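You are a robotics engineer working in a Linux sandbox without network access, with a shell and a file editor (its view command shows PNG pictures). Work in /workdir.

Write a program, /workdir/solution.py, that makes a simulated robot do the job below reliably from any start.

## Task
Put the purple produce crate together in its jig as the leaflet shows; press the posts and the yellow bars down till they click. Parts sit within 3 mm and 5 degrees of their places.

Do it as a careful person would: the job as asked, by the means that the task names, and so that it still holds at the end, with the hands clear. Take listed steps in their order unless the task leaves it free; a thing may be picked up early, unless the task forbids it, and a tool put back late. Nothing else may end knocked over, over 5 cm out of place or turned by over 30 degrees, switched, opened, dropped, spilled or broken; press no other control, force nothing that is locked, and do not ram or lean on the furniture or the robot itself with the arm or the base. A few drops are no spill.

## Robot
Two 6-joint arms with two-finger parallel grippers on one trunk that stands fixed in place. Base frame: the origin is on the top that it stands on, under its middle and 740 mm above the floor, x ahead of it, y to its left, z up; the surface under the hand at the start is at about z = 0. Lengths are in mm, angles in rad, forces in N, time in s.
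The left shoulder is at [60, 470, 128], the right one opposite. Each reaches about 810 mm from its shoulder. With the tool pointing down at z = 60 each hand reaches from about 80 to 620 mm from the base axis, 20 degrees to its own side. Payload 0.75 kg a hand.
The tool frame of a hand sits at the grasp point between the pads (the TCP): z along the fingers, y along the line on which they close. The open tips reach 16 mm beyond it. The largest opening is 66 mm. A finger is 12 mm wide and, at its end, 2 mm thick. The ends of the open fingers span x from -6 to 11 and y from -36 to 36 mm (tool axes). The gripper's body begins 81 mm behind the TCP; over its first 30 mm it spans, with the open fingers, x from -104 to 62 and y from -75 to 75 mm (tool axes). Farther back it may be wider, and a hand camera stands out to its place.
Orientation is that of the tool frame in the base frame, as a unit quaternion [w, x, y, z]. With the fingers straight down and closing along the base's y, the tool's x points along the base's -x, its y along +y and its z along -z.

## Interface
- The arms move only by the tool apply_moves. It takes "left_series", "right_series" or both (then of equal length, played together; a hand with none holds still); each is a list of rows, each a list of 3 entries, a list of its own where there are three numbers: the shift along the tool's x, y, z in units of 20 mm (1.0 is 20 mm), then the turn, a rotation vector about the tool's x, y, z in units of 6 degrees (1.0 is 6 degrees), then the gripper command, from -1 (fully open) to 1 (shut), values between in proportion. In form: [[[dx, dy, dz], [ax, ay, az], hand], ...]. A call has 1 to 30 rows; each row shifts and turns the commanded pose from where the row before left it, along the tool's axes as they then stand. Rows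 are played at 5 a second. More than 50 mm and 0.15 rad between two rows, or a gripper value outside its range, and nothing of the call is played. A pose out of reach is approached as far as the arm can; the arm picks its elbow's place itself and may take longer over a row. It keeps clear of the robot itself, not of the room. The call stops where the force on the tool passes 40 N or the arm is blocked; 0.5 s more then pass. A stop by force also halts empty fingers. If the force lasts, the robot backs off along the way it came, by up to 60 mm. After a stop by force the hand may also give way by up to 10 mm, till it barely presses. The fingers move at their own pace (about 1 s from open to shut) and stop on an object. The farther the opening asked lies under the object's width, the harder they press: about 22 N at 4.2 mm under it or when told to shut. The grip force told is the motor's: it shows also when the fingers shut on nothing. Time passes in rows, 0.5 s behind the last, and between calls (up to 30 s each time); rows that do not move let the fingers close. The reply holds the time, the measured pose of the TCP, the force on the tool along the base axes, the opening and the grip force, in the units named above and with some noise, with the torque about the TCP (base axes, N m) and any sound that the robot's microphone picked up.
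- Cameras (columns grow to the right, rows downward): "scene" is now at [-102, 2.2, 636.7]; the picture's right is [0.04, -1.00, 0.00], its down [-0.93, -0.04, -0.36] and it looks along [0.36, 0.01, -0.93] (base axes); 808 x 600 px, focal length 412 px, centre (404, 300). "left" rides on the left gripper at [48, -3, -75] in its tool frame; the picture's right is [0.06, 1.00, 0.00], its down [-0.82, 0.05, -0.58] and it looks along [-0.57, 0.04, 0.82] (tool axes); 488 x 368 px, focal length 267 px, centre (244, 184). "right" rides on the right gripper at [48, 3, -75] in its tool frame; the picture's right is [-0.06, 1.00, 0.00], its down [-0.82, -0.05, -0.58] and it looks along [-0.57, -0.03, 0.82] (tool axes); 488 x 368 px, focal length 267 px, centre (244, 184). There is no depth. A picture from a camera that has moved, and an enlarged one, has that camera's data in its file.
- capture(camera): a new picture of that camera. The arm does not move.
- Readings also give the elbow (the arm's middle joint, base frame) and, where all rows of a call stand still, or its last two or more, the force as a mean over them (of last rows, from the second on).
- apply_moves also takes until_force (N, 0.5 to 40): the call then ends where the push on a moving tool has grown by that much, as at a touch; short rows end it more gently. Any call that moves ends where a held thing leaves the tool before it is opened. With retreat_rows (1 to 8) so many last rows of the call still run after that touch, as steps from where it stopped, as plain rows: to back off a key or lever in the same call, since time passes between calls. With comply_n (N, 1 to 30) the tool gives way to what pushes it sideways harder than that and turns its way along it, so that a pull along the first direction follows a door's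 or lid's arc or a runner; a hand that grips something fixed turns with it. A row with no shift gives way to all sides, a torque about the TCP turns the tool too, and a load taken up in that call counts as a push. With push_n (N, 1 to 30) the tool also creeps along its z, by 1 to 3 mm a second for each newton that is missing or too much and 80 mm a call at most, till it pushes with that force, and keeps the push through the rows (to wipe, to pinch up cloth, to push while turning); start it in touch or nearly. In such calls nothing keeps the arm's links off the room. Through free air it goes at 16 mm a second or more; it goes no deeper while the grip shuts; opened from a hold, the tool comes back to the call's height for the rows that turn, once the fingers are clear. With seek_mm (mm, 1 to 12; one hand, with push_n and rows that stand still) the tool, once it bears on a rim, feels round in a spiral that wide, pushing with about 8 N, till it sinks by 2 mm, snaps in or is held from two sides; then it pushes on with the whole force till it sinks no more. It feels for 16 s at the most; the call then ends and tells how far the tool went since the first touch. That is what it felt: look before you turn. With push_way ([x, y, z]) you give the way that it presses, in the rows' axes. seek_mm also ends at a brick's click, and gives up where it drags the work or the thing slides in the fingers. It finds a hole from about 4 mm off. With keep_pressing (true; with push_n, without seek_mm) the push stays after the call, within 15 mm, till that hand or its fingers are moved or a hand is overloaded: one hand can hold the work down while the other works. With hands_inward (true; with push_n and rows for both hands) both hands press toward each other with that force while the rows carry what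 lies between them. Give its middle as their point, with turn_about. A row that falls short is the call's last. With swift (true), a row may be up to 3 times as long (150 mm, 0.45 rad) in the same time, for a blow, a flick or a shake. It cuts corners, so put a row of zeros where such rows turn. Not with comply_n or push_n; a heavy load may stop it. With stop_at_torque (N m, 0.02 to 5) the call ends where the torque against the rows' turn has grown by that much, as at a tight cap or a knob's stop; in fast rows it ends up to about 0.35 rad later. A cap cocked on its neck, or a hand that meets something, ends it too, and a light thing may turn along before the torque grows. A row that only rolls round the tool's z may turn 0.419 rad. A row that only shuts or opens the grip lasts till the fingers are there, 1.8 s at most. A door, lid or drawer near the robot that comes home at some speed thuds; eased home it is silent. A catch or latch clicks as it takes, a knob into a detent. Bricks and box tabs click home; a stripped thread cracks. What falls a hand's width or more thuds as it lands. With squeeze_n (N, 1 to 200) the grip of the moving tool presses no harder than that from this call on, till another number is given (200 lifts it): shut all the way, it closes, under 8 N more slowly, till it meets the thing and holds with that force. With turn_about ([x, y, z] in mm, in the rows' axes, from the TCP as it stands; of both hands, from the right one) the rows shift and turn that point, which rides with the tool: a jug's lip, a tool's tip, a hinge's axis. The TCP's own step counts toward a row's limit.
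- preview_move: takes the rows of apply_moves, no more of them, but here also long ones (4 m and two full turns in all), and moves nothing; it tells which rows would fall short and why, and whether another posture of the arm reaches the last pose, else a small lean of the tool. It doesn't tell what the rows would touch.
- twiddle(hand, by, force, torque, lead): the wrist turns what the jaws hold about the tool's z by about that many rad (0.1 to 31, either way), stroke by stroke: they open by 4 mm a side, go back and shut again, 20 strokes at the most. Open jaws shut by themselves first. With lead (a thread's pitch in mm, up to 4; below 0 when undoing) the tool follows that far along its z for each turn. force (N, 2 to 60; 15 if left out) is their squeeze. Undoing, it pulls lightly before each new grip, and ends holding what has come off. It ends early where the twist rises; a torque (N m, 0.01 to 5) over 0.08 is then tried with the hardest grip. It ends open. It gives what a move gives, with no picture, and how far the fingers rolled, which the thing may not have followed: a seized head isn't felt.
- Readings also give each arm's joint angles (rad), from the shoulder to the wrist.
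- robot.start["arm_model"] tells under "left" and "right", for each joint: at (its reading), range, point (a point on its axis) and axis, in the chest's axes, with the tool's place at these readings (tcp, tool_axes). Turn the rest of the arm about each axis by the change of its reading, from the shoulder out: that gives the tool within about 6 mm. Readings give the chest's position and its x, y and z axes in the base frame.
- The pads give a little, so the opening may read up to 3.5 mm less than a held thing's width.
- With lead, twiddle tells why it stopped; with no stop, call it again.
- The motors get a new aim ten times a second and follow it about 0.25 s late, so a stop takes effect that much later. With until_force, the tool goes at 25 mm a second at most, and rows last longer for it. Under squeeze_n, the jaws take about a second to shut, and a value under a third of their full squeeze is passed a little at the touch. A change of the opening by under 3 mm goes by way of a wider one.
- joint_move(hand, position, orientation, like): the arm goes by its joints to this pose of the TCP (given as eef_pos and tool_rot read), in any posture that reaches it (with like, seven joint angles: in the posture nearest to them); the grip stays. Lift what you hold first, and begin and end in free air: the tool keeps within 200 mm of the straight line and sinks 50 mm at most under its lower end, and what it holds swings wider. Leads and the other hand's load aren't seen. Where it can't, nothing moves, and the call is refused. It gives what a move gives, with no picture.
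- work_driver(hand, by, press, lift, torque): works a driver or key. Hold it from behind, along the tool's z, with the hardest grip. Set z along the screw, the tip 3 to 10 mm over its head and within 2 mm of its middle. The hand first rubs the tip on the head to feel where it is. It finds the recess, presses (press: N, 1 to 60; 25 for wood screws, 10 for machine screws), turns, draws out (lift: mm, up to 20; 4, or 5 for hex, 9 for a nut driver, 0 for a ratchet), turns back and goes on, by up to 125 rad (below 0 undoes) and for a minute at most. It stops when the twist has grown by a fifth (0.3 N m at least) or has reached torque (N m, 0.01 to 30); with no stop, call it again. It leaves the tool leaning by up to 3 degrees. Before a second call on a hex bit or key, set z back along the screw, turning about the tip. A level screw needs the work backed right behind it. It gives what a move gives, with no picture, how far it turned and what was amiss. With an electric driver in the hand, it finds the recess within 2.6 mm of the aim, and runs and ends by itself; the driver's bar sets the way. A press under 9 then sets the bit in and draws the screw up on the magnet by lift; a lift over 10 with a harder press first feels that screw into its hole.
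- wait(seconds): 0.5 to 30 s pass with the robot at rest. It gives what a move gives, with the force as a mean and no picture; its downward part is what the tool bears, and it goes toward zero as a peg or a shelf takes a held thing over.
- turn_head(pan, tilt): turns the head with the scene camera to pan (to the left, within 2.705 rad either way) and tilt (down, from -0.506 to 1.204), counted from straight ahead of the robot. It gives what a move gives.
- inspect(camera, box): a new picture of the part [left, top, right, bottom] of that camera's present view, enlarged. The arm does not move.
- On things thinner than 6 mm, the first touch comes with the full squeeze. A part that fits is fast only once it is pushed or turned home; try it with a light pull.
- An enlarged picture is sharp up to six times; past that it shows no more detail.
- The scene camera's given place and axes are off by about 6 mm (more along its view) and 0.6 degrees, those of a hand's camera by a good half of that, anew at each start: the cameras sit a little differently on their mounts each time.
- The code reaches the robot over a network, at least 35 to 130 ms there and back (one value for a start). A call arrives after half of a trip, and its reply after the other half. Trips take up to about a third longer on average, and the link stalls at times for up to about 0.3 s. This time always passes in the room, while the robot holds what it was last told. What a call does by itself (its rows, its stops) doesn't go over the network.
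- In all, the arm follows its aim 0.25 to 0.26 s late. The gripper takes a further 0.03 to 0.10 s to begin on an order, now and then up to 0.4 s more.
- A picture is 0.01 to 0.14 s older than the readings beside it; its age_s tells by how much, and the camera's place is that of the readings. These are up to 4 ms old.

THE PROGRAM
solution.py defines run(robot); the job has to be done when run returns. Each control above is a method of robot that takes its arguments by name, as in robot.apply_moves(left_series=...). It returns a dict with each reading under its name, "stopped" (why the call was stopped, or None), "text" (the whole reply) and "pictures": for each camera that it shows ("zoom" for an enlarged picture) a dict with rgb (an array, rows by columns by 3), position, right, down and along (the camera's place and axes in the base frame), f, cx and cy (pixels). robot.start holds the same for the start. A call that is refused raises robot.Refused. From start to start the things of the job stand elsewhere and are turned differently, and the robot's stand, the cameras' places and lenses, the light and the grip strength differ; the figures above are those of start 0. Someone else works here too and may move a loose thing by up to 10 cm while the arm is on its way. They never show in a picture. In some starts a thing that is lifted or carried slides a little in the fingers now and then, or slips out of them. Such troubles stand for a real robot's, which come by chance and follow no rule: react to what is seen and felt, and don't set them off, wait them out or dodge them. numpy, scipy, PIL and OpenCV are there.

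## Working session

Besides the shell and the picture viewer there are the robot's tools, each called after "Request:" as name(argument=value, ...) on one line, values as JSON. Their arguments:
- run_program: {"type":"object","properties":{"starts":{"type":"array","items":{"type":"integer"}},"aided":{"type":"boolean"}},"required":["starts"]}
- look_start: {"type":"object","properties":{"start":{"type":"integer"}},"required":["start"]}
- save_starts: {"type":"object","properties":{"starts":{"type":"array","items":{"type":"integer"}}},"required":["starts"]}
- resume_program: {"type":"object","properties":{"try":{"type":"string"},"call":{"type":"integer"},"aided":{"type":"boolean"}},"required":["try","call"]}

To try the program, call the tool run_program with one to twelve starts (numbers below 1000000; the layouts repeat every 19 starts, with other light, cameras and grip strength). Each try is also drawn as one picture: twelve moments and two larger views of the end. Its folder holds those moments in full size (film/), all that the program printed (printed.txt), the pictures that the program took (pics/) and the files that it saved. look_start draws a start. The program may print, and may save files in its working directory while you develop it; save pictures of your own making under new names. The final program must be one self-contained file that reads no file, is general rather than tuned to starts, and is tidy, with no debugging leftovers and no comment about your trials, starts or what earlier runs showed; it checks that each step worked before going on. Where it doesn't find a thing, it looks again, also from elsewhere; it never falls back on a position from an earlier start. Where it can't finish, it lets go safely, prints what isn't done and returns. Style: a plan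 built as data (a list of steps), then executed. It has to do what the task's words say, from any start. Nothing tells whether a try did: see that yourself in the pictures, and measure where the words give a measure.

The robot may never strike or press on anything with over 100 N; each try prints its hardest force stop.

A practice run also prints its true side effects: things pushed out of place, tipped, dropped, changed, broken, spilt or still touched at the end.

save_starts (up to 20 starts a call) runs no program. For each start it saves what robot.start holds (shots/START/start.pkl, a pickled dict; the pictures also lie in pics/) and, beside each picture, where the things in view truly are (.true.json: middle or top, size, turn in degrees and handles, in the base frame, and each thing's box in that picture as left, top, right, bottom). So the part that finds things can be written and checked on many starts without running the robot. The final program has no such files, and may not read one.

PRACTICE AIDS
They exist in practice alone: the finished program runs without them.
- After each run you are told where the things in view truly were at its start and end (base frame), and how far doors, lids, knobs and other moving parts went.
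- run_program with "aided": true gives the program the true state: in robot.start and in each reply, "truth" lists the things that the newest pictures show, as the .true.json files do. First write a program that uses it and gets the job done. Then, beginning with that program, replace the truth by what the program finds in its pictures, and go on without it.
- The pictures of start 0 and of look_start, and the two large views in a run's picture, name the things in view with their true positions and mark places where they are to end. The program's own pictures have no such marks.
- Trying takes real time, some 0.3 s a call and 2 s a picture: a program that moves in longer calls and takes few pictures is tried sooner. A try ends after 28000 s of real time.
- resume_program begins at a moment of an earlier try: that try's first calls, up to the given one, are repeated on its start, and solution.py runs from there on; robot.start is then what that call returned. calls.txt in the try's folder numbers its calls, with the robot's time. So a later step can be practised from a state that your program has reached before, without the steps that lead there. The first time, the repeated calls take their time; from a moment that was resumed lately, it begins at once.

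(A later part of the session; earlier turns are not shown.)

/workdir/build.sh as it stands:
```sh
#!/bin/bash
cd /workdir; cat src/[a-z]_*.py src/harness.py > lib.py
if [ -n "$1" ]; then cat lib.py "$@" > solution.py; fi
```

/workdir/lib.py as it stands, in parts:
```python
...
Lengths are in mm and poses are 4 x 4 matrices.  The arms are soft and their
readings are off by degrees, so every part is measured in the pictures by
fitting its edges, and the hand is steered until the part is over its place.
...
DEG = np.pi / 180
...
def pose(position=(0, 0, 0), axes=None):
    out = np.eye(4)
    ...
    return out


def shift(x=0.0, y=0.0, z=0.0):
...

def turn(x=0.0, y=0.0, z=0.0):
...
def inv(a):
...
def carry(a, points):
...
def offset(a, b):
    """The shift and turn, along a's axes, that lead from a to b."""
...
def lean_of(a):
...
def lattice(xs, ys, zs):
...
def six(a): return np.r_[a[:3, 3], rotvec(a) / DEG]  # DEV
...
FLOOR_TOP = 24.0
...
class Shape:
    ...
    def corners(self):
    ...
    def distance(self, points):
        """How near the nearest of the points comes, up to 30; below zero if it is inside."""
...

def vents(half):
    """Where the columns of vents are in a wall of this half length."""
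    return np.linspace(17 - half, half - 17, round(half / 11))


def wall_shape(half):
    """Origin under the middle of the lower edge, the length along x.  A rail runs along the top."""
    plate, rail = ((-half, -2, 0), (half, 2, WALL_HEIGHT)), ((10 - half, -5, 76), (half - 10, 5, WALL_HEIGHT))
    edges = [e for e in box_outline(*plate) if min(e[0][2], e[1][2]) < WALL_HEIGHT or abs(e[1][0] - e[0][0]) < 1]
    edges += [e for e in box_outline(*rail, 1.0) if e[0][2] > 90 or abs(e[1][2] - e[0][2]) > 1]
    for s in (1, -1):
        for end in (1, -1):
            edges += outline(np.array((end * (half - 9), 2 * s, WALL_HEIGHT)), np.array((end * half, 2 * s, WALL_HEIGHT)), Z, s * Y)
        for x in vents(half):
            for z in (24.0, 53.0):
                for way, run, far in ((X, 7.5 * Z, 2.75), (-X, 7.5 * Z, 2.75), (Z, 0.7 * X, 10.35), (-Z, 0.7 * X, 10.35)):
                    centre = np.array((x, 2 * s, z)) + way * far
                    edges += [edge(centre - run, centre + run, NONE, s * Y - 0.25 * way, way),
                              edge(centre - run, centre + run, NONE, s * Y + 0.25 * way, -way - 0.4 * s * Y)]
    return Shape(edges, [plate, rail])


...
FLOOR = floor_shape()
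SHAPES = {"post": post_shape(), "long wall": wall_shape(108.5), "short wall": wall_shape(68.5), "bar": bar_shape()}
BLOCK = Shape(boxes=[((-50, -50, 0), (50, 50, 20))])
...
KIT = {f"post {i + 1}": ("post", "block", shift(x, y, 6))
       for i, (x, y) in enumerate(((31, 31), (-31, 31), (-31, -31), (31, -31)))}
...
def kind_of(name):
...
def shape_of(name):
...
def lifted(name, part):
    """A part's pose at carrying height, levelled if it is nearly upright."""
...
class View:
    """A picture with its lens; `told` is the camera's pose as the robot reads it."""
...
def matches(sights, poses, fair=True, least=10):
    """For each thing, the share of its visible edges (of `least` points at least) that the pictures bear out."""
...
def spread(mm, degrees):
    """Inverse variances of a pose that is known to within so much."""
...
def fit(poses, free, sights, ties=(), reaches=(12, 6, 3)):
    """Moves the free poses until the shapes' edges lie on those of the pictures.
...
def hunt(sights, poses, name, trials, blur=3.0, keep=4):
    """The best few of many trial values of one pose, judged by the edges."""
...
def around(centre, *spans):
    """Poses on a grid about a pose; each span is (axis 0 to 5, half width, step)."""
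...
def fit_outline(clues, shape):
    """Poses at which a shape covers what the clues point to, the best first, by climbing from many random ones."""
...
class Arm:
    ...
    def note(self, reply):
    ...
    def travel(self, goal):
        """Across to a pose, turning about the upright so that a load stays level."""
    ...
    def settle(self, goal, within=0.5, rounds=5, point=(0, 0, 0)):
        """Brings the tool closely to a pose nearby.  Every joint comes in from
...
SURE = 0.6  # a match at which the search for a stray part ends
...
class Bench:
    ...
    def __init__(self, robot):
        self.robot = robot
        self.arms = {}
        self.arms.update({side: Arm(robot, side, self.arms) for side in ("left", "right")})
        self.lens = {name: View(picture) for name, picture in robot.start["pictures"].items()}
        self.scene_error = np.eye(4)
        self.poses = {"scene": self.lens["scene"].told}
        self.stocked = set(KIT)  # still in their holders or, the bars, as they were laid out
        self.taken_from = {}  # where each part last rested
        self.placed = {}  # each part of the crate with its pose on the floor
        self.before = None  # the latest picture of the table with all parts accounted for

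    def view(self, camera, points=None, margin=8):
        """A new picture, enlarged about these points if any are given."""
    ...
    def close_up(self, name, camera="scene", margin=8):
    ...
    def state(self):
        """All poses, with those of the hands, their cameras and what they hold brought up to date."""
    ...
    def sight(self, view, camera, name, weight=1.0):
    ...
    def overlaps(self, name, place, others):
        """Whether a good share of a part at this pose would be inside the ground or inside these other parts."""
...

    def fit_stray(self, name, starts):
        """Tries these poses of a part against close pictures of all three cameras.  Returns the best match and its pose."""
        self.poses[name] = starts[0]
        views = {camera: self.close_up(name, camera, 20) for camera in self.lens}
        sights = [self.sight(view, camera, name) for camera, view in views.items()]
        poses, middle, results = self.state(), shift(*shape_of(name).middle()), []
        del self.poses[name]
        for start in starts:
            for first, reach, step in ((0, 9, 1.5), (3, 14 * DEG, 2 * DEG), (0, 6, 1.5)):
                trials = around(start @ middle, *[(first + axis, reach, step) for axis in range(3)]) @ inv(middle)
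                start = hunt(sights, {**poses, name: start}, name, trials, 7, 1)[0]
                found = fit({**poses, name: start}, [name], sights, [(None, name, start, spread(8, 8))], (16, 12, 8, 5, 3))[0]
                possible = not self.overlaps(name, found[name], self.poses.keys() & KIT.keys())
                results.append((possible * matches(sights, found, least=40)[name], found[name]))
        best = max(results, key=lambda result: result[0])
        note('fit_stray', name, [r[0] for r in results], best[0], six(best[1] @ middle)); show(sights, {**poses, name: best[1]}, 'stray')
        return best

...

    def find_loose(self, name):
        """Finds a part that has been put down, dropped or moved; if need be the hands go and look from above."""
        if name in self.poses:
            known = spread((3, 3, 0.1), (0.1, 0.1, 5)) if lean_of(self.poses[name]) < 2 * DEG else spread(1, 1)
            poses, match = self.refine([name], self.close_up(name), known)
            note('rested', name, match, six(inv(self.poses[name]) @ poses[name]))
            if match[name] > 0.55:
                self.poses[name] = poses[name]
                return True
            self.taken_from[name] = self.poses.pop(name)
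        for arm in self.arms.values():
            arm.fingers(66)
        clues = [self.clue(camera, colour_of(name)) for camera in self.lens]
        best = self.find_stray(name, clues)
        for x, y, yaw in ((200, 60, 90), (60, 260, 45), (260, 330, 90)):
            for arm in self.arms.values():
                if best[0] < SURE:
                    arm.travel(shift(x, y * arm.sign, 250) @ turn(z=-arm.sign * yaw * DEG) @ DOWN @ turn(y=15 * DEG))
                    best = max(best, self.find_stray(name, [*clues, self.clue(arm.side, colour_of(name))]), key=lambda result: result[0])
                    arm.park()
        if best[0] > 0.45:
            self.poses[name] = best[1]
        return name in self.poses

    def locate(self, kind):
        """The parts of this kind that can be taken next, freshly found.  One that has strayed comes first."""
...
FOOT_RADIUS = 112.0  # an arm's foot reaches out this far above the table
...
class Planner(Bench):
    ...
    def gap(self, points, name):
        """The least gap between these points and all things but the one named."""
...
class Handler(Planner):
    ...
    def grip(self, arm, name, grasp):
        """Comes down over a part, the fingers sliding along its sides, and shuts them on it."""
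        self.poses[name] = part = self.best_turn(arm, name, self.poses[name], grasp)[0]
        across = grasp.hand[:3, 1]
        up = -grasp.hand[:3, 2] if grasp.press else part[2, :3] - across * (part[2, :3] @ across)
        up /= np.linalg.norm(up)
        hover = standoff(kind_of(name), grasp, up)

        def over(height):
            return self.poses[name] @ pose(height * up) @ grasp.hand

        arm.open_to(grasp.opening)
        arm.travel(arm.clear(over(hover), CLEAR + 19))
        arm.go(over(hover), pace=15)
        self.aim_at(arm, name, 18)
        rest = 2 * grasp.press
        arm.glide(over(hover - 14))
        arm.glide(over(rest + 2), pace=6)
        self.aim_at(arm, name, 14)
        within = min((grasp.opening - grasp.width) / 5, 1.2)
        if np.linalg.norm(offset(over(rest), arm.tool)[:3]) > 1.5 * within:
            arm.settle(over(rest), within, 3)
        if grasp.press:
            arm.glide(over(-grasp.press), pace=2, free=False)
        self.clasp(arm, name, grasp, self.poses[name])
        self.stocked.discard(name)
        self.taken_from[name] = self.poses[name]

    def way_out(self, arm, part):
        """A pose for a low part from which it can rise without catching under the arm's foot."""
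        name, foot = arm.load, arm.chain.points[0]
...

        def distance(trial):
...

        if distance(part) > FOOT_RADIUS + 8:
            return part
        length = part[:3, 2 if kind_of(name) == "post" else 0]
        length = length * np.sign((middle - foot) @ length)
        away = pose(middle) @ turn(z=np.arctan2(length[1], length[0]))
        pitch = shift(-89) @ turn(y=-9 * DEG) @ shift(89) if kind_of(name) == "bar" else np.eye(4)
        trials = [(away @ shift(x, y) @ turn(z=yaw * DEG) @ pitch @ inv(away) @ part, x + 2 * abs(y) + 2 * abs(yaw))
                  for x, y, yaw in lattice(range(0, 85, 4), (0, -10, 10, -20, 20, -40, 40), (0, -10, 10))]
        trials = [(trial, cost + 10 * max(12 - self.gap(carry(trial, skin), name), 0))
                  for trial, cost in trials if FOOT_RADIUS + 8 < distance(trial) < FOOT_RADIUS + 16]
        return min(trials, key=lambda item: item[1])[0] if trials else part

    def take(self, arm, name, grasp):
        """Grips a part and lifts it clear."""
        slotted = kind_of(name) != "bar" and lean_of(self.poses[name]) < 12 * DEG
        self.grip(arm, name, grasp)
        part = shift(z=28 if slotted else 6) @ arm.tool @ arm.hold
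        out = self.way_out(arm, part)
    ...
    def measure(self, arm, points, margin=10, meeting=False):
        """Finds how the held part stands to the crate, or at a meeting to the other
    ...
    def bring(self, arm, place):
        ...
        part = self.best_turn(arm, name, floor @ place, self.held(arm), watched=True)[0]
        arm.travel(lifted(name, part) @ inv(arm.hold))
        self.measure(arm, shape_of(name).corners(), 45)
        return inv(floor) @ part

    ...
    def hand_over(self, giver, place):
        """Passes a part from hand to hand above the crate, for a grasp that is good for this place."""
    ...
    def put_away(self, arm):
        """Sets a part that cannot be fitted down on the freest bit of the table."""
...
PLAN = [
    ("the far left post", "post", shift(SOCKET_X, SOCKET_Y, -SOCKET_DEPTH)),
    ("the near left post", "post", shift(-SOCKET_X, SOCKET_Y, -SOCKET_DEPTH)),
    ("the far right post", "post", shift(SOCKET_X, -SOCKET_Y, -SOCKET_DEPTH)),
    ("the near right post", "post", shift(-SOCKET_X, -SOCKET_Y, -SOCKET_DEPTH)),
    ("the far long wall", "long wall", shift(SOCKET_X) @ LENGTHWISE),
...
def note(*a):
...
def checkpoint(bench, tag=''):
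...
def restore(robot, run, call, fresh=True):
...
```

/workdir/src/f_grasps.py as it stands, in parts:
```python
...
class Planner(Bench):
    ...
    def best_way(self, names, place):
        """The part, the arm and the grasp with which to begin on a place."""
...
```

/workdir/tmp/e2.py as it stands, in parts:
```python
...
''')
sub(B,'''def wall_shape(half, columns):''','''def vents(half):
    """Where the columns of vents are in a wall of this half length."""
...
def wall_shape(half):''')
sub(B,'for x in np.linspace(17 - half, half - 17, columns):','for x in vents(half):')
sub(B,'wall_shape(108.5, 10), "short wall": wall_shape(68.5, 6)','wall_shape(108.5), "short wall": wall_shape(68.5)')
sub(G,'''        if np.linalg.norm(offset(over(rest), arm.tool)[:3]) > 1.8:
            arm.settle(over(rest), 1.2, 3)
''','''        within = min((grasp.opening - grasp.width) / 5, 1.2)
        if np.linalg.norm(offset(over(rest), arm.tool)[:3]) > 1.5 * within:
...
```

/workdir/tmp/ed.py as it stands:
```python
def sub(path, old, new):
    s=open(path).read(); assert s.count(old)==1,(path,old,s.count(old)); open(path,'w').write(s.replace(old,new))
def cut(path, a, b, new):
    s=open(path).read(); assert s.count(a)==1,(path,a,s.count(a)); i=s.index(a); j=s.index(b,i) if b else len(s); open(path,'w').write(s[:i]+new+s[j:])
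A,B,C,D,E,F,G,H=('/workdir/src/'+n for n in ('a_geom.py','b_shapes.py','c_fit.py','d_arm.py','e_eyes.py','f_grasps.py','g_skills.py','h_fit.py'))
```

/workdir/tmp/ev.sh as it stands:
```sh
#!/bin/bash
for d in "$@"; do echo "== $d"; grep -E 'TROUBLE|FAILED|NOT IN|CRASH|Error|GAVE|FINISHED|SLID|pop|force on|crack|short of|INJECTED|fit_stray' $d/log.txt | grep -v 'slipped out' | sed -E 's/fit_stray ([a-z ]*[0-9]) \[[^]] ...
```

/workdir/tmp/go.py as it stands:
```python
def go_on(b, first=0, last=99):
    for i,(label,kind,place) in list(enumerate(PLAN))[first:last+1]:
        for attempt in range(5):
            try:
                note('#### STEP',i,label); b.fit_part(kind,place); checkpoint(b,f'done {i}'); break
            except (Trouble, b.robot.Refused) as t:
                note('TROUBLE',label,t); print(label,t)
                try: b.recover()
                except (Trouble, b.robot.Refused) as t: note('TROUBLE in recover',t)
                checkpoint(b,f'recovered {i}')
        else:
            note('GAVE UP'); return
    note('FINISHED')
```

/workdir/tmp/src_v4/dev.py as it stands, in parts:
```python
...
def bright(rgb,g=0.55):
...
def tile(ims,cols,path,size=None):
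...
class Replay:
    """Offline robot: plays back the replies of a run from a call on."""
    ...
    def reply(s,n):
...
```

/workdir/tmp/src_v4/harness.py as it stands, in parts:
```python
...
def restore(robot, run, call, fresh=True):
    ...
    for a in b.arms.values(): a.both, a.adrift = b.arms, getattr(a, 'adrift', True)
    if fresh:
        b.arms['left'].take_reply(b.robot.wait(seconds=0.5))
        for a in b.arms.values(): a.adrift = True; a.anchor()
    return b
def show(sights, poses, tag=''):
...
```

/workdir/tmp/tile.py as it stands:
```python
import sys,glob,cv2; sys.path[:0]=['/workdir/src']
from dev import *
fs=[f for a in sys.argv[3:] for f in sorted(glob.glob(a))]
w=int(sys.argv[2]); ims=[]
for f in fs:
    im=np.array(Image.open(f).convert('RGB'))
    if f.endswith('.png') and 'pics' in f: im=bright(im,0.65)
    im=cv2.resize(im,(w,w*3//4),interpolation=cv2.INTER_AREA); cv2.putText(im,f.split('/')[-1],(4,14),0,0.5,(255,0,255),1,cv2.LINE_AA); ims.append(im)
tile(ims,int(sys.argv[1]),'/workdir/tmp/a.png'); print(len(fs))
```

```bash
cd /workdir; grep -E 'probe|best_way|CRASH' runs/025_start0/log.txt | sed -E 's/ +/ /g' | cut -c1-170; python3 tmp/tile.py 2 600 $(ls runs/025_start0/pics/*zoom.png | tail -2)
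```

```text
[64 106s] best_way long wall 1 left 8.81 [ 61. -1.5 53. -69.28 -69.28 -69.28] 14.83
[74 161s] probe 17.5 [-0.23 -2.05 -3.54 0.3 -0.34 -0.03]
[78 166s] probe -3 17.4 [-0.27 -3.26 -3.43 0.19 -0.24 -0.16] [-1.6 3.7 11.4]
[80 168s] probe -1.5 17.6 [-0.12 -3.08 -3.44 0.31 -0.35 -0.03] [-0.6 -0.1 13.5]
[82 171s] probe 0 17.5 [ 0.83 -2.69 -3.38 0.31 -0.35 -0.02] [-0.6 -0.6 14.3]
[85 174s] probe 1.5 17.0 [ 1.58 -1.02 -3.59 0.31 -0.23 -0.02] [-0.3 0.9 14.1]
[87 177s] probe 3 17.9 [ 1.61 -1.33 -3.68 0.65 -0.34 -0.01] [-0.4 -0.7 15.3]
[92 182s] probe -3 18.9 [ 0.92 -2.34 -3.55 0.19 -0.12 -0.04] [-3.1 7.5 15.1]
[94 185s] probe -1.5 19.6 [ 0.22 -3.83 -3.54 0.42 -0.35 -0.03] [-0.5 -0.2 16. ]
[96 188s] probe 0 19.5 [ 0.83 -2.85 -3.54 0.53 -0.23 -0.03] [-1.6 -1.3 15.4]
[99 190s] probe 1.5 19.7 [ 0.86 -2.55 -3.64 0.53 -0.23 -0.02] [-0.9 -1.3 15. ]
[101 193s] probe 3 19.2 [ 2.21 -0.26 -3.39 0.54 -0.22 -0. ] [-0.6 -1.7 13.5]
[102 194s] CRASH , in clasp
2
```

View /workdir/tmp/a.png

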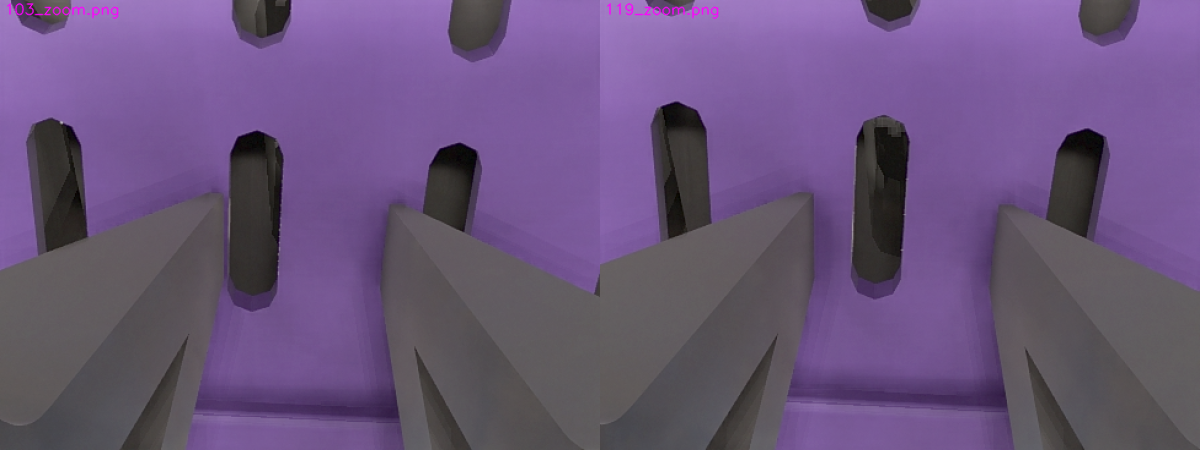

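```bash
cd /workdir; cp tmp/src_v4/f_grasps.py src/; python3 - <<'EOF'
import sys; sys.path.insert(0,'/workdir/tmp')
from ed import *
sub(B,'''def vents(half):
    """Where the columns of vents are in a wall of this half length."""
    return np.linspace(17 - half, half - 17, round(half / 11))


def wall_shape(half):''','''def wall_shape(half, columns):''')
sub(B,'for x in vents(half):','for x in np.linspace(17 - half, half - 17, columns):')
sub(B,'wall_shape(108.5), "short wall": wall_shape(68.5)','wall_shape(108.5, 10), "short wall": wall_shape(68.5, 6)')
sub(G,'''        within = min((grasp.opening - grasp.width) / 5, 1.2)
        if np.linalg.norm(offset(over(rest), arm.tool)[:3]) > 1.5 * within:
            arm.settle(over(rest), within, 3)
''','''        if np.linalg.norm(offset(over(rest), arm.tool)[:3]) > 1.8:
            arm.settle(over(rest), 1.2, 3)
''')
EOF
cat > tmp/x4.py <<'EOF'
def run(robot):
    b=restore(robot,'024_start0',53); b.before=None
    try:
        place=PLAN[4][2]
        name, arm, grasp = b.best_way(b.locate('long wall'), place)
        b.take(arm, name, grasp); checkpoint(b,'taken')
        b.hand_over(arm, place); checkpoint(b,'passed')
        b.put_away(arm.other)
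    except Exception: note('CRASH',traceback.format_exc()[-200:])
EOF
./build.sh tmp/go.py tmp/x4.py; cat > tmp/lg.sh <<'EOF'
#!/bin/bash
# lg.sh run from to [exclude]
awk -F'[][ ]' -v a=$2 -v b=$3 '$2>=a && $2<=b' runs/$1/log.txt | grep -v -E "   (go|anchor${4:+|$4})|find_hand|outline|\]    \[|checkpoint" | sed -E 's/ +/ /g; s/(fit_stray [a-z ]*[0-9]) \[[^]]*\]/\1/; s/\] \[[-0-9 ]*\] \[[-0-9. ]*\] \[/] F[/' | cut -c1-160
EOF
chmod +x tmp/lg.sh
```

```text
(no output)
```

Request:
resume_program(try="024_start0", call=53)

```text
start 0: the program ran to its end; ended at 194 s after 48 calls; force stops 0; side effects: none; picture: runs/026_start0/film.png
truly, at the start (base frame, mm): long crate wall middle [215.0, 388.0, 55.0], turned 13.0 degrees; long crate wall middle [224.0, 345.0, 55.0], turned 13.0 degrees; short crate wall middle [234.0, 302.0, 55.0], turned 13.0 degrees; short crate wall middle [243.0, 259.0, 55.0], turned 13.0 degrees; corner post middle [258.0, -189.0, 67.0], turned -76.0 degrees; corner post middle [319.0, -175.0, 67.0], turned -76.0 degrees; corner post middle [273.0, -250.0, 67.0], turned -76.0 degrees; corner post middle [333.0, -235.0, 67.0], turned -76.0 degrees; stacking bar middle [22.0, -153.0, 10.0], turned -15.0 degrees; stacking bar middle [122.0, -308.0, 10.0], turned 13.0 degrees; leaflet middle [507.0, 56.0, 133.0], turned -86.0 degrees; wall stand middle [229.0, 326.0, 15.0], turned -77.0 degrees; post block middle [296.0, -212.0, 10.0], turned -76.0 degrees; crate floor middle [199.0, 0.0, 14.0], turned -90.0 degrees
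truly, at the end (base frame, mm): long crate wall middle [215.0, 388.0, 55.0], turned 13.0 degrees; long crate wall middle [85.0, -137.0, 26.0], turned -151.0 degrees; short crate wall middle [234.0, 302.0, 55.0], turned 13.0 degrees; short crate wall middle [243.0, 259.0, 55.0], turned 13.0 degrees; corner post middle [258.0, -189.0, 67.0], turned -76.0 degrees; corner post middle [319.0, -175.0, 67.0], turned -76.0 degrees; corner post middle [273.0, -250.0, 67.0], turned -76.0 degrees; corner post middle [333.0, -235.0, 67.0], turned -76.0 degrees; stacking bar middle [22.0, -153.0, 10.0], turned -15.0 degrees; stacking bar middle [122.0, -308.0, 10.0], turned 13.0 degrees; wall stand middle [229.0, 326.0, 15.0], turned -77.0 degrees; post block middle [296.0, -212.0, 10.0], turned -76.0 degrees
```

```bash
cd /workdir; tmp/lg.sh 026_start0 0 999
```

```text
[64 106s] fit_stray long wall 1 0.76 [235.45 19.83 27.76 70.14 63.3 65.72]
[64 106s] best_way long wall 1 left 9.63 [ 57.67 2. 85. 0. 127.28 127.28] 18
[67 128s] aim_at long wall 1 {'long wall 1': 0.85} tool [-1.02 -0.88 0.13 0.01 -0.21 -0.03] part [ 0.24 0.04 0.16 -0.05 0.05 0.41]
[68 129s] glide [0.04 0.38 0.22] [ 0.05 -0.02 -0.39] F[2.3 0. 3. ]
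[69 131s] glide [-0.75 -0.59 -0.84] [ 0.01 -0.1 0.22] F[ 0.3 -0.5 2.7]
[70 131s] aim_at long wall 1 {'long wall 1': 0.83} tool [ 0.03 -0.22 0.05 0.02 -0.02 0. ] part [-0.01 0.02 0.06 -0.08 -0.06 0.08]
[71 134s] settle [-0.86 -0.89 0.98] [-0.03 -0.22 0.12] F[ 1.2 -1.1 3.3]
[72 136s] settle [-0.79 -0.41 0.6 ] [0.12 0.11 0.1 ] F[ 0.9 -0.1 2.1]
[73 137s] glide [-0.76 -0.82 -1.71] [0.22 0.18 0.15] F[ 1. -1.9 6.3]
[74 138s] clasp long wall 1 17.3 miss [-1.36 -0.11 0.76 -0.18 -0.07 0.17]
[74 138s] way_out [0. 0. 0. 0. 0. 0.]
[75 142s] passing 7.3 [ 0. 0. 71.53 0. -26. 0. ] at [155.39 40.66 207.13 44.31 24.64 10.22]
[79 146s] measure long wall 1 [0.86, 0.86, 0.86, 0.9] hold [-1.55 0.08 0.45 0.15 0.5 -0.82] tool [-2.12 0.46 0.95 0.04 -0.52 0.11]
[84 155s] measure long wall 1 [0.89, 0.89, 0.89, 0.87] hold [ 0.17 0.06 -0. 0.06 -0.05 0.12] tool [ 0.52 -0.29 0.36 0.09 -0.02 0.06]
[85 158s] glide [ 0.8 4.1 -1.05] [-0.55 -0.29 -0.15] F[-2.1 -3.8 -2.3]
[88 158s] measure long wall 1 [0.9, 0.9, 0.9, 0.87] hold [ 0.06 0.04 0.01 -0.03 -0.05 0.07] tool [ 0.22 -0.12 0.33 0.04 -0.02 -0.02]
[89 164s] glide [1.99 0.6 1.48] [-0.28 -0.11 -0.5 ] F[ 0.9 -0.4 2.1]
[90 165s] clasp long wall 1 9.2 miss [ 1.88 -0.3 1.85 -0.07 -0.09 -0.24]
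[92 169s] glide [-0.24 1.32 -1.1 ] [-0.23 -0.11 0.05] F[ 1.3 -1.5 -1.2]
[96 181s] glide [-1.28 5.6 0.08] [-0.93 -0.35 -0.52] F[-0.5 -0.4 5.6]
[98 184s] glide [-1.36 0.88 0.04] [-0.15 0.08 0.11] F[ 0.4 0.3 -3.6]
```

```bash
cd /workdir; tmp/ev.sh runs/022_start4 runs/022_start16 runs/022_start11 runs/022_start18 | grep -v SLID | cut -c1-120; ls runs/022_start4/ck_* | tr '\n' ' '
```

```text
== runs/022_start4
[128 234s] INJECTED post 1 6 19
[141 249s] stray post 1 0.33 [ 130.83 39.05 65.54 -103.77 -135.84 -10.21]
[144 249s] stray post 1 0.16 [ 172.49 21.1 22.69 -80.91 79.65 -118.6 ]
[147 249s] stray post 1 0.22 [128.86 4.04 94.83 -0.03 -0.74 -90.83]
[152 264s] stray post 1 0.41 [ 130.21 31.03 72.75 -97.54 -151.28 -0.08]
[155 264s] stray post 1 0.18 [167.09 24.29 20.48 61.41 67.12 20.03]
[158 264s] stray post 1 0.13 [127.97 10.29 92.33 0.96 -0.63 -97.02]
[164 284s] stray post 1 0.32 [ 128.07 37.46 72.79 -169.02 -34.73 2.62]
[167 284s] stray post 1 0.16 [177.66 21.04 13.42 63.65 64.88 17.47]
[170 284s] stray post 1 0.16 [128.4 3.94 94.46 -0.57 -0.52 -89.86]
[176 304s] stray post 1 0.11 [ 89.6 389.86 47.1 -59.45 -120.67 36.9 ]
[179 304s] stray post 1 0.14 [138.63 4.63 92.72 0.56 -1.44 -84.92]
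[185 324s] stray post 1 0.11 [ 87.17 -394.18 52.18 85.95 87.56 10.4 ]
[188 324s] stray post 1 0.23 [117.34 9.82 73.76 0.34 -0. -93.02]
[194 341s] stray post 1 0.56 [129.43 30.72 90.5 -0.04 -0.08 23.27]
[294 526s] INJECTED long wall 1 0 16
[306 537s] stray long wall 1 0.65 [277.43 320.04 54.85 3.47 0.27 1.59]
[492 876s] INJECTED bar 1 1 3
[568 1004s] FINISHED
== runs/022_start16
[127 238s] INJECTED post 2 6 19
[140 253s] stray post 2 0.66 [177.41 155.48 25.74 7.11 138.14 103.54]
[162 321s] stray post 2 0.61 [185.64 80.37 36.74 73.11 66.64 -72.1 ]
[432 814s] INJECTED short wall 2 0 6
[444 827s] stray short wall 2 0.69 [ 202.18 -132.55 71.15 0.05 1.05 179.64]
[566 1049s] FINISHED
== runs/022_start11
[45 85s] INJECTED post 2 5 11
[57 96s] stray post 2 0.32 [ 288.66 -319.66 52.59 53.35 169.55 -1.35]
[60 96s] stray post 2 0.22 [ 30.77 -626.15 69.67 39.92 -167.01 25.53]
[63 96s] stray post 2 0.71 [ 291.47 -325.98 67.41 0.54 0.33 27.14]
[220 388s] INJECTED post 4 8 9
[305 524s] INJECTED long wall 2 10 18
[362 627s] INJECTED short wall 2 6 9
[376 642s] stray short wall 2 0.58 [270.75 301.3 54.81 4.11 0.94 28.94]
[502 901s] INJECTED bar 1 0 3
[555 993s] FINISHED
== runs/022_start18
[116 206s] INJECTED post 4 1 5
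[204 357s] INJECTED post 1 0 8
[347 609s] INJECTED short wall 2 5 9
[362 625s] stray short wall 2 0.65 [185.79 242.67 54.49 -2.74 -8.81 144.33]
[508 926s] FINISHED
runs/022_start4/ck_103.pkl runs/022_start4/ck_127.pkl runs/022_start4/ck_133.pkl runs/022_start4/ck_203.pkl runs/022_start4/ck_207.pkl runs/022_start4/ck_222.pkl runs/022_start4/ck_234.pkl runs/022_start4/ck_238.pkl runs/022_start4/ck_250.pkl runs/022_start4/ck_262.pkl runs/022_start4/ck_266.pkl runs/022_start4/ck_280.pkl runs/022_start4/ck_293.pkl runs/022_start4/ck_298.pkl runs/022_start4/ck_315.pkl runs/022_start4/ck_319.pkl runs/022_start4/ck_342.pkl runs/022_start4/ck_35.pkl runs/022_start4/ck_355.pkl runs/022_start4/ck_359.pkl runs/022_start4/ck_382.pkl runs/022_start4/ck_395.pkl runs/022_start4/ck_399.pkl runs/022_start4/ck_420.pkl runs/022_start4/ck_432.pkl runs/022_start4/ck_456.pkl runs/022_start4/ck_480.pkl runs/022_start4/ck_49.pkl runs/022_start4/ck_495.pkl runs/022_start4/ck_519.pkl runs/022_start4/ck_524.pkl runs/022_start4/ck_539.pkl runs/022_start4/ck_550.pkl runs/022_start4/ck_554.pkl runs/022_start4/ck_568.pkl runs/022_start4/ck_74.pkl runs/022_start4/ck_78.pkl runs/022_start4/ck_91.pkl 
```

```bash
cd /workdir; cat > tmp/t32.py <<'EOF'
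"""offline stray search: t32.py run ck name  -> uses the recorded whole pictures; zooms are taken from the recorded ones in order"""
import sys; sys.path[:0]=['/workdir','/workdir/src']
import lib, dev
from lib import *
run,ck,name=sys.argv[1],int(sys.argv[2]),sys.argv[3]
r=dev.Replay(run,ck); b=restore(r,run,ck,False)
whole=[c for c,(n,k,_) in r.log.items() if n=='capture' and k['camera']=='scene' and c<ck]
b.before=View(r.reply(whole[int(sys.argv[4]) if len(sys.argv)>4 else -1])['pictures']['scene']); print(whole[-3:])
ims=[]
old=b.clue
def clue(c,col):
    k=old(c,col); im=dev.bright(k.view.rgb,.7).copy(); im[...,0]=np.maximum(im[...,0],255*np.clip(k.worth,0,1)); ims.append(im); return k
b.clue=clue
try: print(b.find_loose(name))
except dev.Replay.End as e: print(e)
dev.tile(ims[:3],3,'/workdir/tmp/a.png',(600,450))
EOF
./build.sh; python3 tmp/t32.py 022_start4 133 'post 1' 2>&1 | sed -E 's/ +/ /g' | cut -c1-250 | head -20; python3 tmp/tile.py 3 600 runs/022_start4/show/0141_stray0.jpg runs/022_start4/show/0194_stray0.jpg runs/022_start4/show/0194_stray1.jpg; cp tmp/a.png tmp/b.png;  python3 tmp/t32.py 022_start4 133 'post 1' >/dev/null; python3 -c "
from PIL import Image
a,b=Image.open('/workdir/tmp/a.png'),Image.open('/workdir/tmp/b.png'); c=Image.new('RGB',(1800,a.height+b.height)); c.paste(a,(0,0)); c.paste(b,(0,a.height)); c.save('/workdir/tmp/a.png')"
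```

```text
[12, 36, 92]
[137 249s] find_hand right [0.65, 0.65, 0.65] [ 0.73 -0.12 -0.24 0.02 0.31 0. ]
[138 249s] find_hand left [0.76, 0.76, 0.76] [ 0.09 -0.33 0. 0.04 -0.07 0.01]
[138 249s] outline [0.34 0.29 0.29 0.29 0.28 0.28]
[138 249s] [130.74 39.53 71.85 14. -14.35 103.64]
[138 249s] [130.43 36.48 65.83 8.74 -7.48 104.1 ]
[138 249s] [ 132.25 26.32 71.44 -0.1 -23.9 -165.51]
[138 249s] [ 168.41 27.38 21.64 -83.45 76.71 -120.54]
[138 249s] [167.1 26.36 26.31 90.4 3.99 86.34]
[141 249s] fit_stray post 1 [0.21, 0.24, 0.27, 0.24, 0.25, 0.25, 0.3, 0.24, 0.29, 0.33, 0.36, 0.42, 0.26, 0.25, 0.27, 0.21, 0.21, 0.21, 0.0, 0.0, 0.0, 0.0, 0.0, 0.0, 0.2, 0.22, 0.22] 0.42 [ 130.85 30.99 69.43 -98.28 -150.7 0.27]
[144 249s] fit_stray post 1 [0.0, 0.0, 0.0, 0.08, 0.0, 0.0] 0.08 [166.42 33.7 30.01 17.55 -98.93 -63.78]
call 145: apply_moves vs inspect
3
```

View /workdir/tmp/a.png

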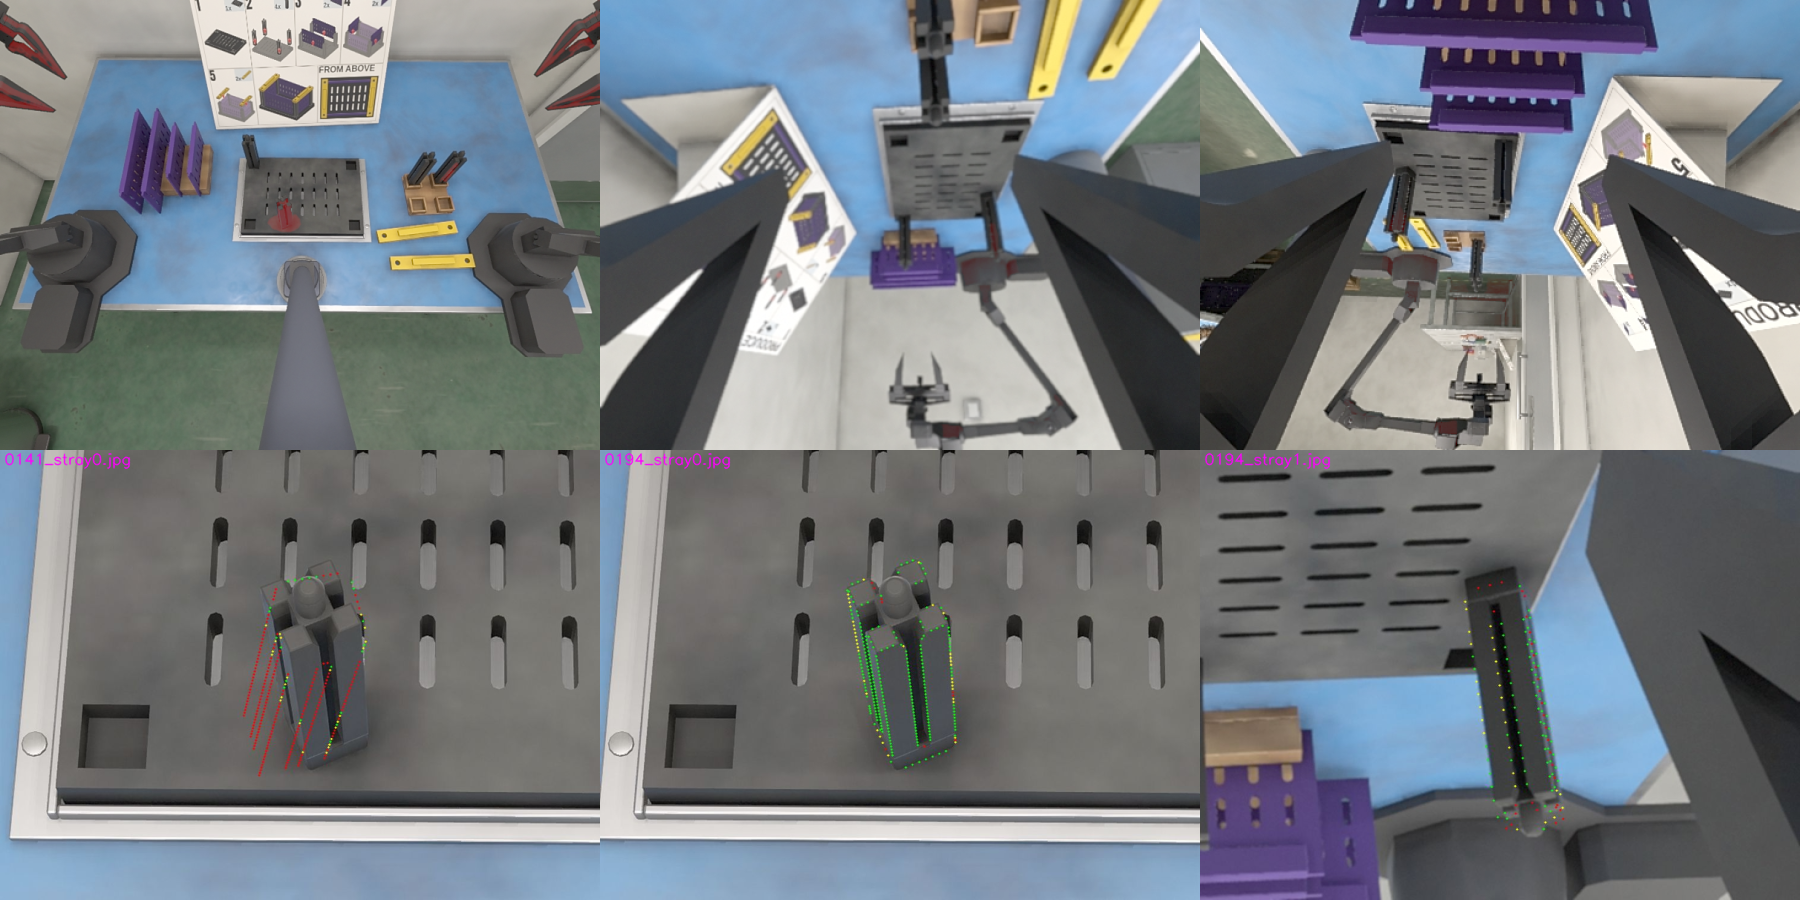

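```bash
cd /workdir; cat > tmp/e3.py <<'EOF'
import sys; sys.path.insert(0,'/workdir/tmp')
from ed import *
cut(E,'''    def fit_stray(self''','''    def find_loose(self''','''    def at_rest(self, name, rough):
        """A rough pose of a part put flat on the crate's floor or on the table, along the scene camera's line of sight."""
        shape, eye = shape_of(name), self.poses["scene"][:3, 3]
        up = max((sign * axis for axis in rough[:3, :3].T for sign in (1, -1)), key=lambda axis: axis[2])
        flat = turn(*np.cross(up, Z) / np.sinc(np.arccos(min(up[2], 1)) / np.pi)) @ pose(axes=rough[:3, :3]) @ shift(*-shape.middle())
        height, ray = -carry(flat, shape.corners())[:, 2].min(), carry(rough, shape.middle()) - eye
        on_floor, on_table = (eye + ray * (ground + height - eye[2]) / ray[2] for ground in (FLOOR_TOP, 0))
        return pose(on_floor if np.all(np.abs(carry(inv(self.poses["floor"]), on_floor)[:2]) < (95, 135)) else on_table) @ flat

    def fit_stray(self, name, starts):
        """Tries these poses of a part against close pictures of all three cameras.  Returns the best match and its pose."""
        self.poses[name] = starts[0]
        views = {camera: self.close_up(name, camera, 20) for camera in self.lens}
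        sights = [self.sight(view, camera, name) for camera, view in views.items()]
        poses, middle, results = self.state(), shape_of(name).middle(), []
        del self.poses[name]

        def search(start, *spans, yaw=0):
            centre = pose(carry(start, middle))
            start = centre @ turn(z=yaw * DEG) @ inv(centre) @ start
            start = hunt(sights, {**poses, name: start}, name, around(centre, *spans) @ inv(centre) @ start, 7, 1)[0]
            found = fit({**poses, name: start}, [name], sights, [(None, name, start, spread(8, 8))], (16, 12, 8, 5, 3))[0]
            possible = not self.overlaps(name, found[name], self.poses.keys() & KIT.keys())
            results.append((possible * matches(sights, found, least=40)[name], found[name]))
            return start

        for start in starts:
            flat = self.at_rest(name, start)
            for yaw in (0, 30, -30) if kind_of(name) == "post" and abs(flat[2, 2]) > 0.5 else (0,):
                search(flat, (0, 18, 1.5), (1, 18, 1.5), (5, 15 * DEG, 2.5 * DEG), yaw=yaw)
            for first, reach, step in ((0, 9, 1.5), (3, 14 * DEG, 2 * DEG), (0, 6, 1.5)):
                start = search(start, *[(first + axis, reach, step) for axis in range(3)])
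        best = max(results, key=lambda result: result[0])
        note('fit_stray', name, sorted([r[0] for r in results])[::-4], best[0], six(best[1] @ shift(*middle))); show(sights, {**poses, name: best[1]}, 'stray')
        return best

    def find_stray(self, name, clues):
        """Finds a part however it lies: where the clues point, or else at a place it came from or was bound for."""
        shape, best = shape_of(name), (0.0, None)
        flips = [turn(x=k * np.pi / 2) @ shift(*-shape.middle()) for k in range(0, 4, 1 if kind_of(name) == "bar" else 2)]
        starts = [outline @ flip for outline in fit_outline(clues, shape) for flip in flips]
        for o in starts[::len(flips)]: note('  ', six(o @ shift(*shape.middle())))  # DEV
        starts += self.haunts[name][-2:]
        while starts and best[0] < SURE:
            near = [np.linalg.norm(carry(start, shape.middle()) - carry(starts[0], shape.middle())) < 60 for start in starts]
            best = max(best, self.fit_stray(name, [start for start, close in zip(starts, near) if close]), key=lambda result: result[0])
            starts = [start for start, close in zip(starts, near) if not close]
        return best

''')
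sub(E,'''        self.taken_from = {}  # where each part last rested
''','''        self.haunts = {name: [] for name in KIT}  # the places that each part was taken from or carried to
''')
sub(E,'self.taken_from[name] = self.poses.pop(name)','self.haunts[name].append(self.poses.pop(name))')
sub(G,'self.taken_from[name] = self.poses[name]','self.haunts[name].append(self.poses[name])')
sub(G,'''        arm.travel(lifted(name, part) @ inv(arm.hold))
        self.measure(arm, shape_of(name).corners(), 45)
''','''        self.haunts[name].append(part)
        arm.travel(lifted(name, part) @ inv(arm.hold))
        self.measure(arm, shape_of(name).corners(), 45)
''')
sub(G,'''        """A pose for a low part from which it can rise without catching under the arm's foot."""''','''        """A pose for a low part from which it can rise without catching under the arm's foot or on another part."""''')
sub(G,'''        if distance(part) > FOOT_RADIUS + 8:
            return part
        length = part[:3, 2 if kind_of(name) == "post" else 0]
        length = length * np.sign((middle - foot) @ length)
        away = pose(middle) @ turn(z=np.arctan2(length[1], length[0]))
        pitch = shift(-89) @ turn(y=-9 * DEG) @ shift(89) if kind_of(name) == "bar" else np.eye(4)
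        trials = [(away @ shift(x, y) @ turn(z=yaw * DEG) @ pitch @ inv(away) @ part, x + 2 * abs(y) + 2 * abs(yaw))
                  for x, y, yaw in lattice(range(0, 85, 4), (0, -10, 10, -20, 20, -40, 40), (0, -10, 10))]
        trials = [(trial, cost + 10 * max(12 - self.gap(carry(trial, skin), name), 0))
                  for trial, cost in trials if FOOT_RADIUS + 8 < distance(trial) < FOOT_RADIUS + 16]
        return min(trials, key=lambda item: item[1])[0] if trials else part
''','''        length = part[:3, 2 if kind_of(name) == "post" else 0]
        length = length * np.sign((middle - foot) @ length)
        away, pitch, room, farthest = pose(middle) @ turn(z=np.arctan2(length[1], length[0])), np.eye(4), 6, np.inf
        if distance(part) < FOOT_RADIUS + 8:
            steps, room, farthest = lattice(range(0, 85, 4), (0, -10, 10, -20, 20, -40, 40), (0, -10, 10)), 12, FOOT_RADIUS + 16
            pitch = shift(-89) @ turn(y=-9 * DEG) @ shift(89) if kind_of(name) == "bar" else pitch
        elif lean_of(part) > 12 * DEG and self.gap(carry(part, skin), name) < room:
            steps = lattice(range(-8, 9, 4), range(-8, 9, 4), range(-15, 16, 5))
        else:
            return part
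        trials = [(away @ shift(x, y) @ turn(z=yaw * DEG) @ pitch @ inv(away) @ part, abs(x) + 2 * abs(y) + 2 * abs(yaw)) for x, y, yaw in steps]
        trials = [(trial, cost + 10 * max(room - self.gap(carry(trial, skin), name), 0))
                  for trial, cost in trials if FOOT_RADIUS + 8 < distance(trial) < farthest]
        return min(trials, key=lambda item: item[1])[0] if trials else part
''')
sub('/workdir/src/harness.py',"    if fresh:\n","    b.__dict__.setdefault('haunts', {n: [b.taken_from[n]] if n in getattr(b, 'taken_from', {}) else [] for n in KIT})\n    if fresh:\n")
EOF
python3 tmp/e3.py; ./build.sh; for a in "022_start4 133 post_1" "022_start16 132 post_2" "022_start11 49 post_2" "022_start0 412 short_wall_2" "022_start1 151 post_2"; do set -- $a; c=$(ls runs/$1/ck_* | sed 's/.*ck_//; s/.pkl//' | sort -n | awk -v c=$2 '$1>=c-3{print;exit}'); echo $1 $c; ( time python3 tmp/t32.py $1 $c "${3//_/ }" ) 2>&1 | grep -E 'fit_stray|True|False|call|real|Error' | sed -E 's/ +/ /g' | cut -c1-250; done
```

```text
022_start4 133
[141 249s] fit_stray post 1 [0.63, 0.63, 0.4, 0.34, 0.31, 0.27, 0.25, 0.25, 0.24, 0.22, 0.2, 0.0, 0.0] 0.63 [ 131.01 31.05 86.57 -0.21 -0.05 -156.12]
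True
real	0m13.337s
022_start16 132
[140 253s] fit_stray post 2 [0.65, 0.65, 0.43, 0.21, 0.0, 0.0] 0.65 [ 177.4 155.51 25.73 -106.08 5.52 -8.33]
True
real	0m7.058s
022_start11 49
[57 96s] fit_stray post 2 [0.76, 0.75, 0.52, 0.32, 0.26, 0.23, 0.22, 0.2] 0.76 [ 291.6 -326.08 67.09 0.66 0.42 27.19]
True
real	0m8.422s
022_start0 412
[420 759s] fit_stray short wall 2 [0.77, 0.77, 0.58, 0.47] 0.77 [197.44 -52.65 27.3 -53.25 -85.82 89.58]
True
real	0m8.734s
022_start1 151
[159 300s] fit_stray post 2 [0.67, 0.67, 0.67, 0.47, 0.43, 0.26] 0.67 [142.16 165.74 14.3 123.78 14.31 123.24]
True
real	0m6.602s
```

```bash
cd /workdir; grep -h 'seated' runs/01[4-9]*/log.txt runs/02*/log.txt | python3 -c "
import sys,re,numpy as np
a=[(('snap' in l), [float(x) for x in re.search(r'seated \[([^]]*)\]',l).group(1).split()]) for l in sys.stdin]
s=np.array([v for k,v in a if k]); print(len(s), np.percentile(s[:,2],[0,5,50,95,100]))
for k,v in a:
    if not k: print(v)"; grep -h -E 'bar (on|pressed)' runs/01[4-9]*/log.txt runs/02*/log.txt | python3 -c "
import sys,re,numpy as np
a=[(('snap' in l), 'bar on' in l, [float(x) for x in re.search(r'bar \w+ \[([^]]*)\]',l).group(1).split()]) for l in sys.stdin]
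for on in (1,0):
  for snap in (1,0):
    s=np.array([v for k,o,v in a if k==snap and o==on])
    if len(s): print('on' if on else 'pressed',snap,len(s), np.percentile(s[:,2],[0,5,50,95,100]))"; grep -h TROUBLE runs/01[4-9]*/log.txt runs/02*/log.txt | sed -E 's/^[^]]*\] //; s/the (far|near|left|right)( left| right)? //; s/[0-9]+/N/g' | cut -c1-90 | sort | uniq -c | sort -rn
```

```text
107 [-4.34  -0.628  0.16   0.881 18.07 ]
[-0.11, -1.67, 13.54, -0.85, 0.23, -2.88]
on 0 27 [4.09  4.473 5.5   6.59  7.18 ]
pressed 1 27 [-0.49  -0.426  0.07   1.073  1.4  ]
pressed 0 14 [0.41   0.501  0.91   1.5805 1.6   ]
      9 TROUBLE long wall long wall N is not seen in the hand
      7 TROUBLE short wall short wall N is not seen in the hand
      5 TROUBLE short wall short wall N slipped out of the left hand
      4 TROUBLE short wall no short wall is to be seen
      4 TROUBLE post no post is to be seen
      3 TROUBLE short wall the right fingers missed short wall N
      3 TROUBLE post the right hand's load is fast
      3 TROUBLE post post N slipped out of the left hand
      3 TROUBLE bar stopped in row N (right hand): the force on the tool passed its limit at N N (
      2 TROUBLE short wall short wall N slipped out of the right hand
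      2 TROUBLE short wall short wall N does not go in
      2 TROUBLE post the left hand's load is fast
      2 TROUBLE post stopped in row N (right hand): the force on the tool passed its limit at N N 
      2 TROUBLE post post N slipped out of the right hand
      2 TROUBLE post post N is not where it was
      2 TROUBLE post post N is not seen in the hand
      2 TROUBLE long wall no long wall is to be seen
      2 TROUBLE long wall long wall N slipped out of the left hand
      1 TROUBLE short wall the right hand does not see short wall N
      1 TROUBLE short wall stopped in row N (left hand): the force on the tool passed its limit at
      1 TROUBLE short wall short wall N is not where it was
      1 TROUBLE post something is in the right hand's way
      1 TROUBLE post post N slipped
      1 TROUBLE long wall stopped in row N (left hand): the held thing left the tool; the commande
      1 TROUBLE in recover short wall N slipped out of hand
      1 TROUBLE bar stopped in row N (right hand): the held thing left the tool; the commanded pos
```

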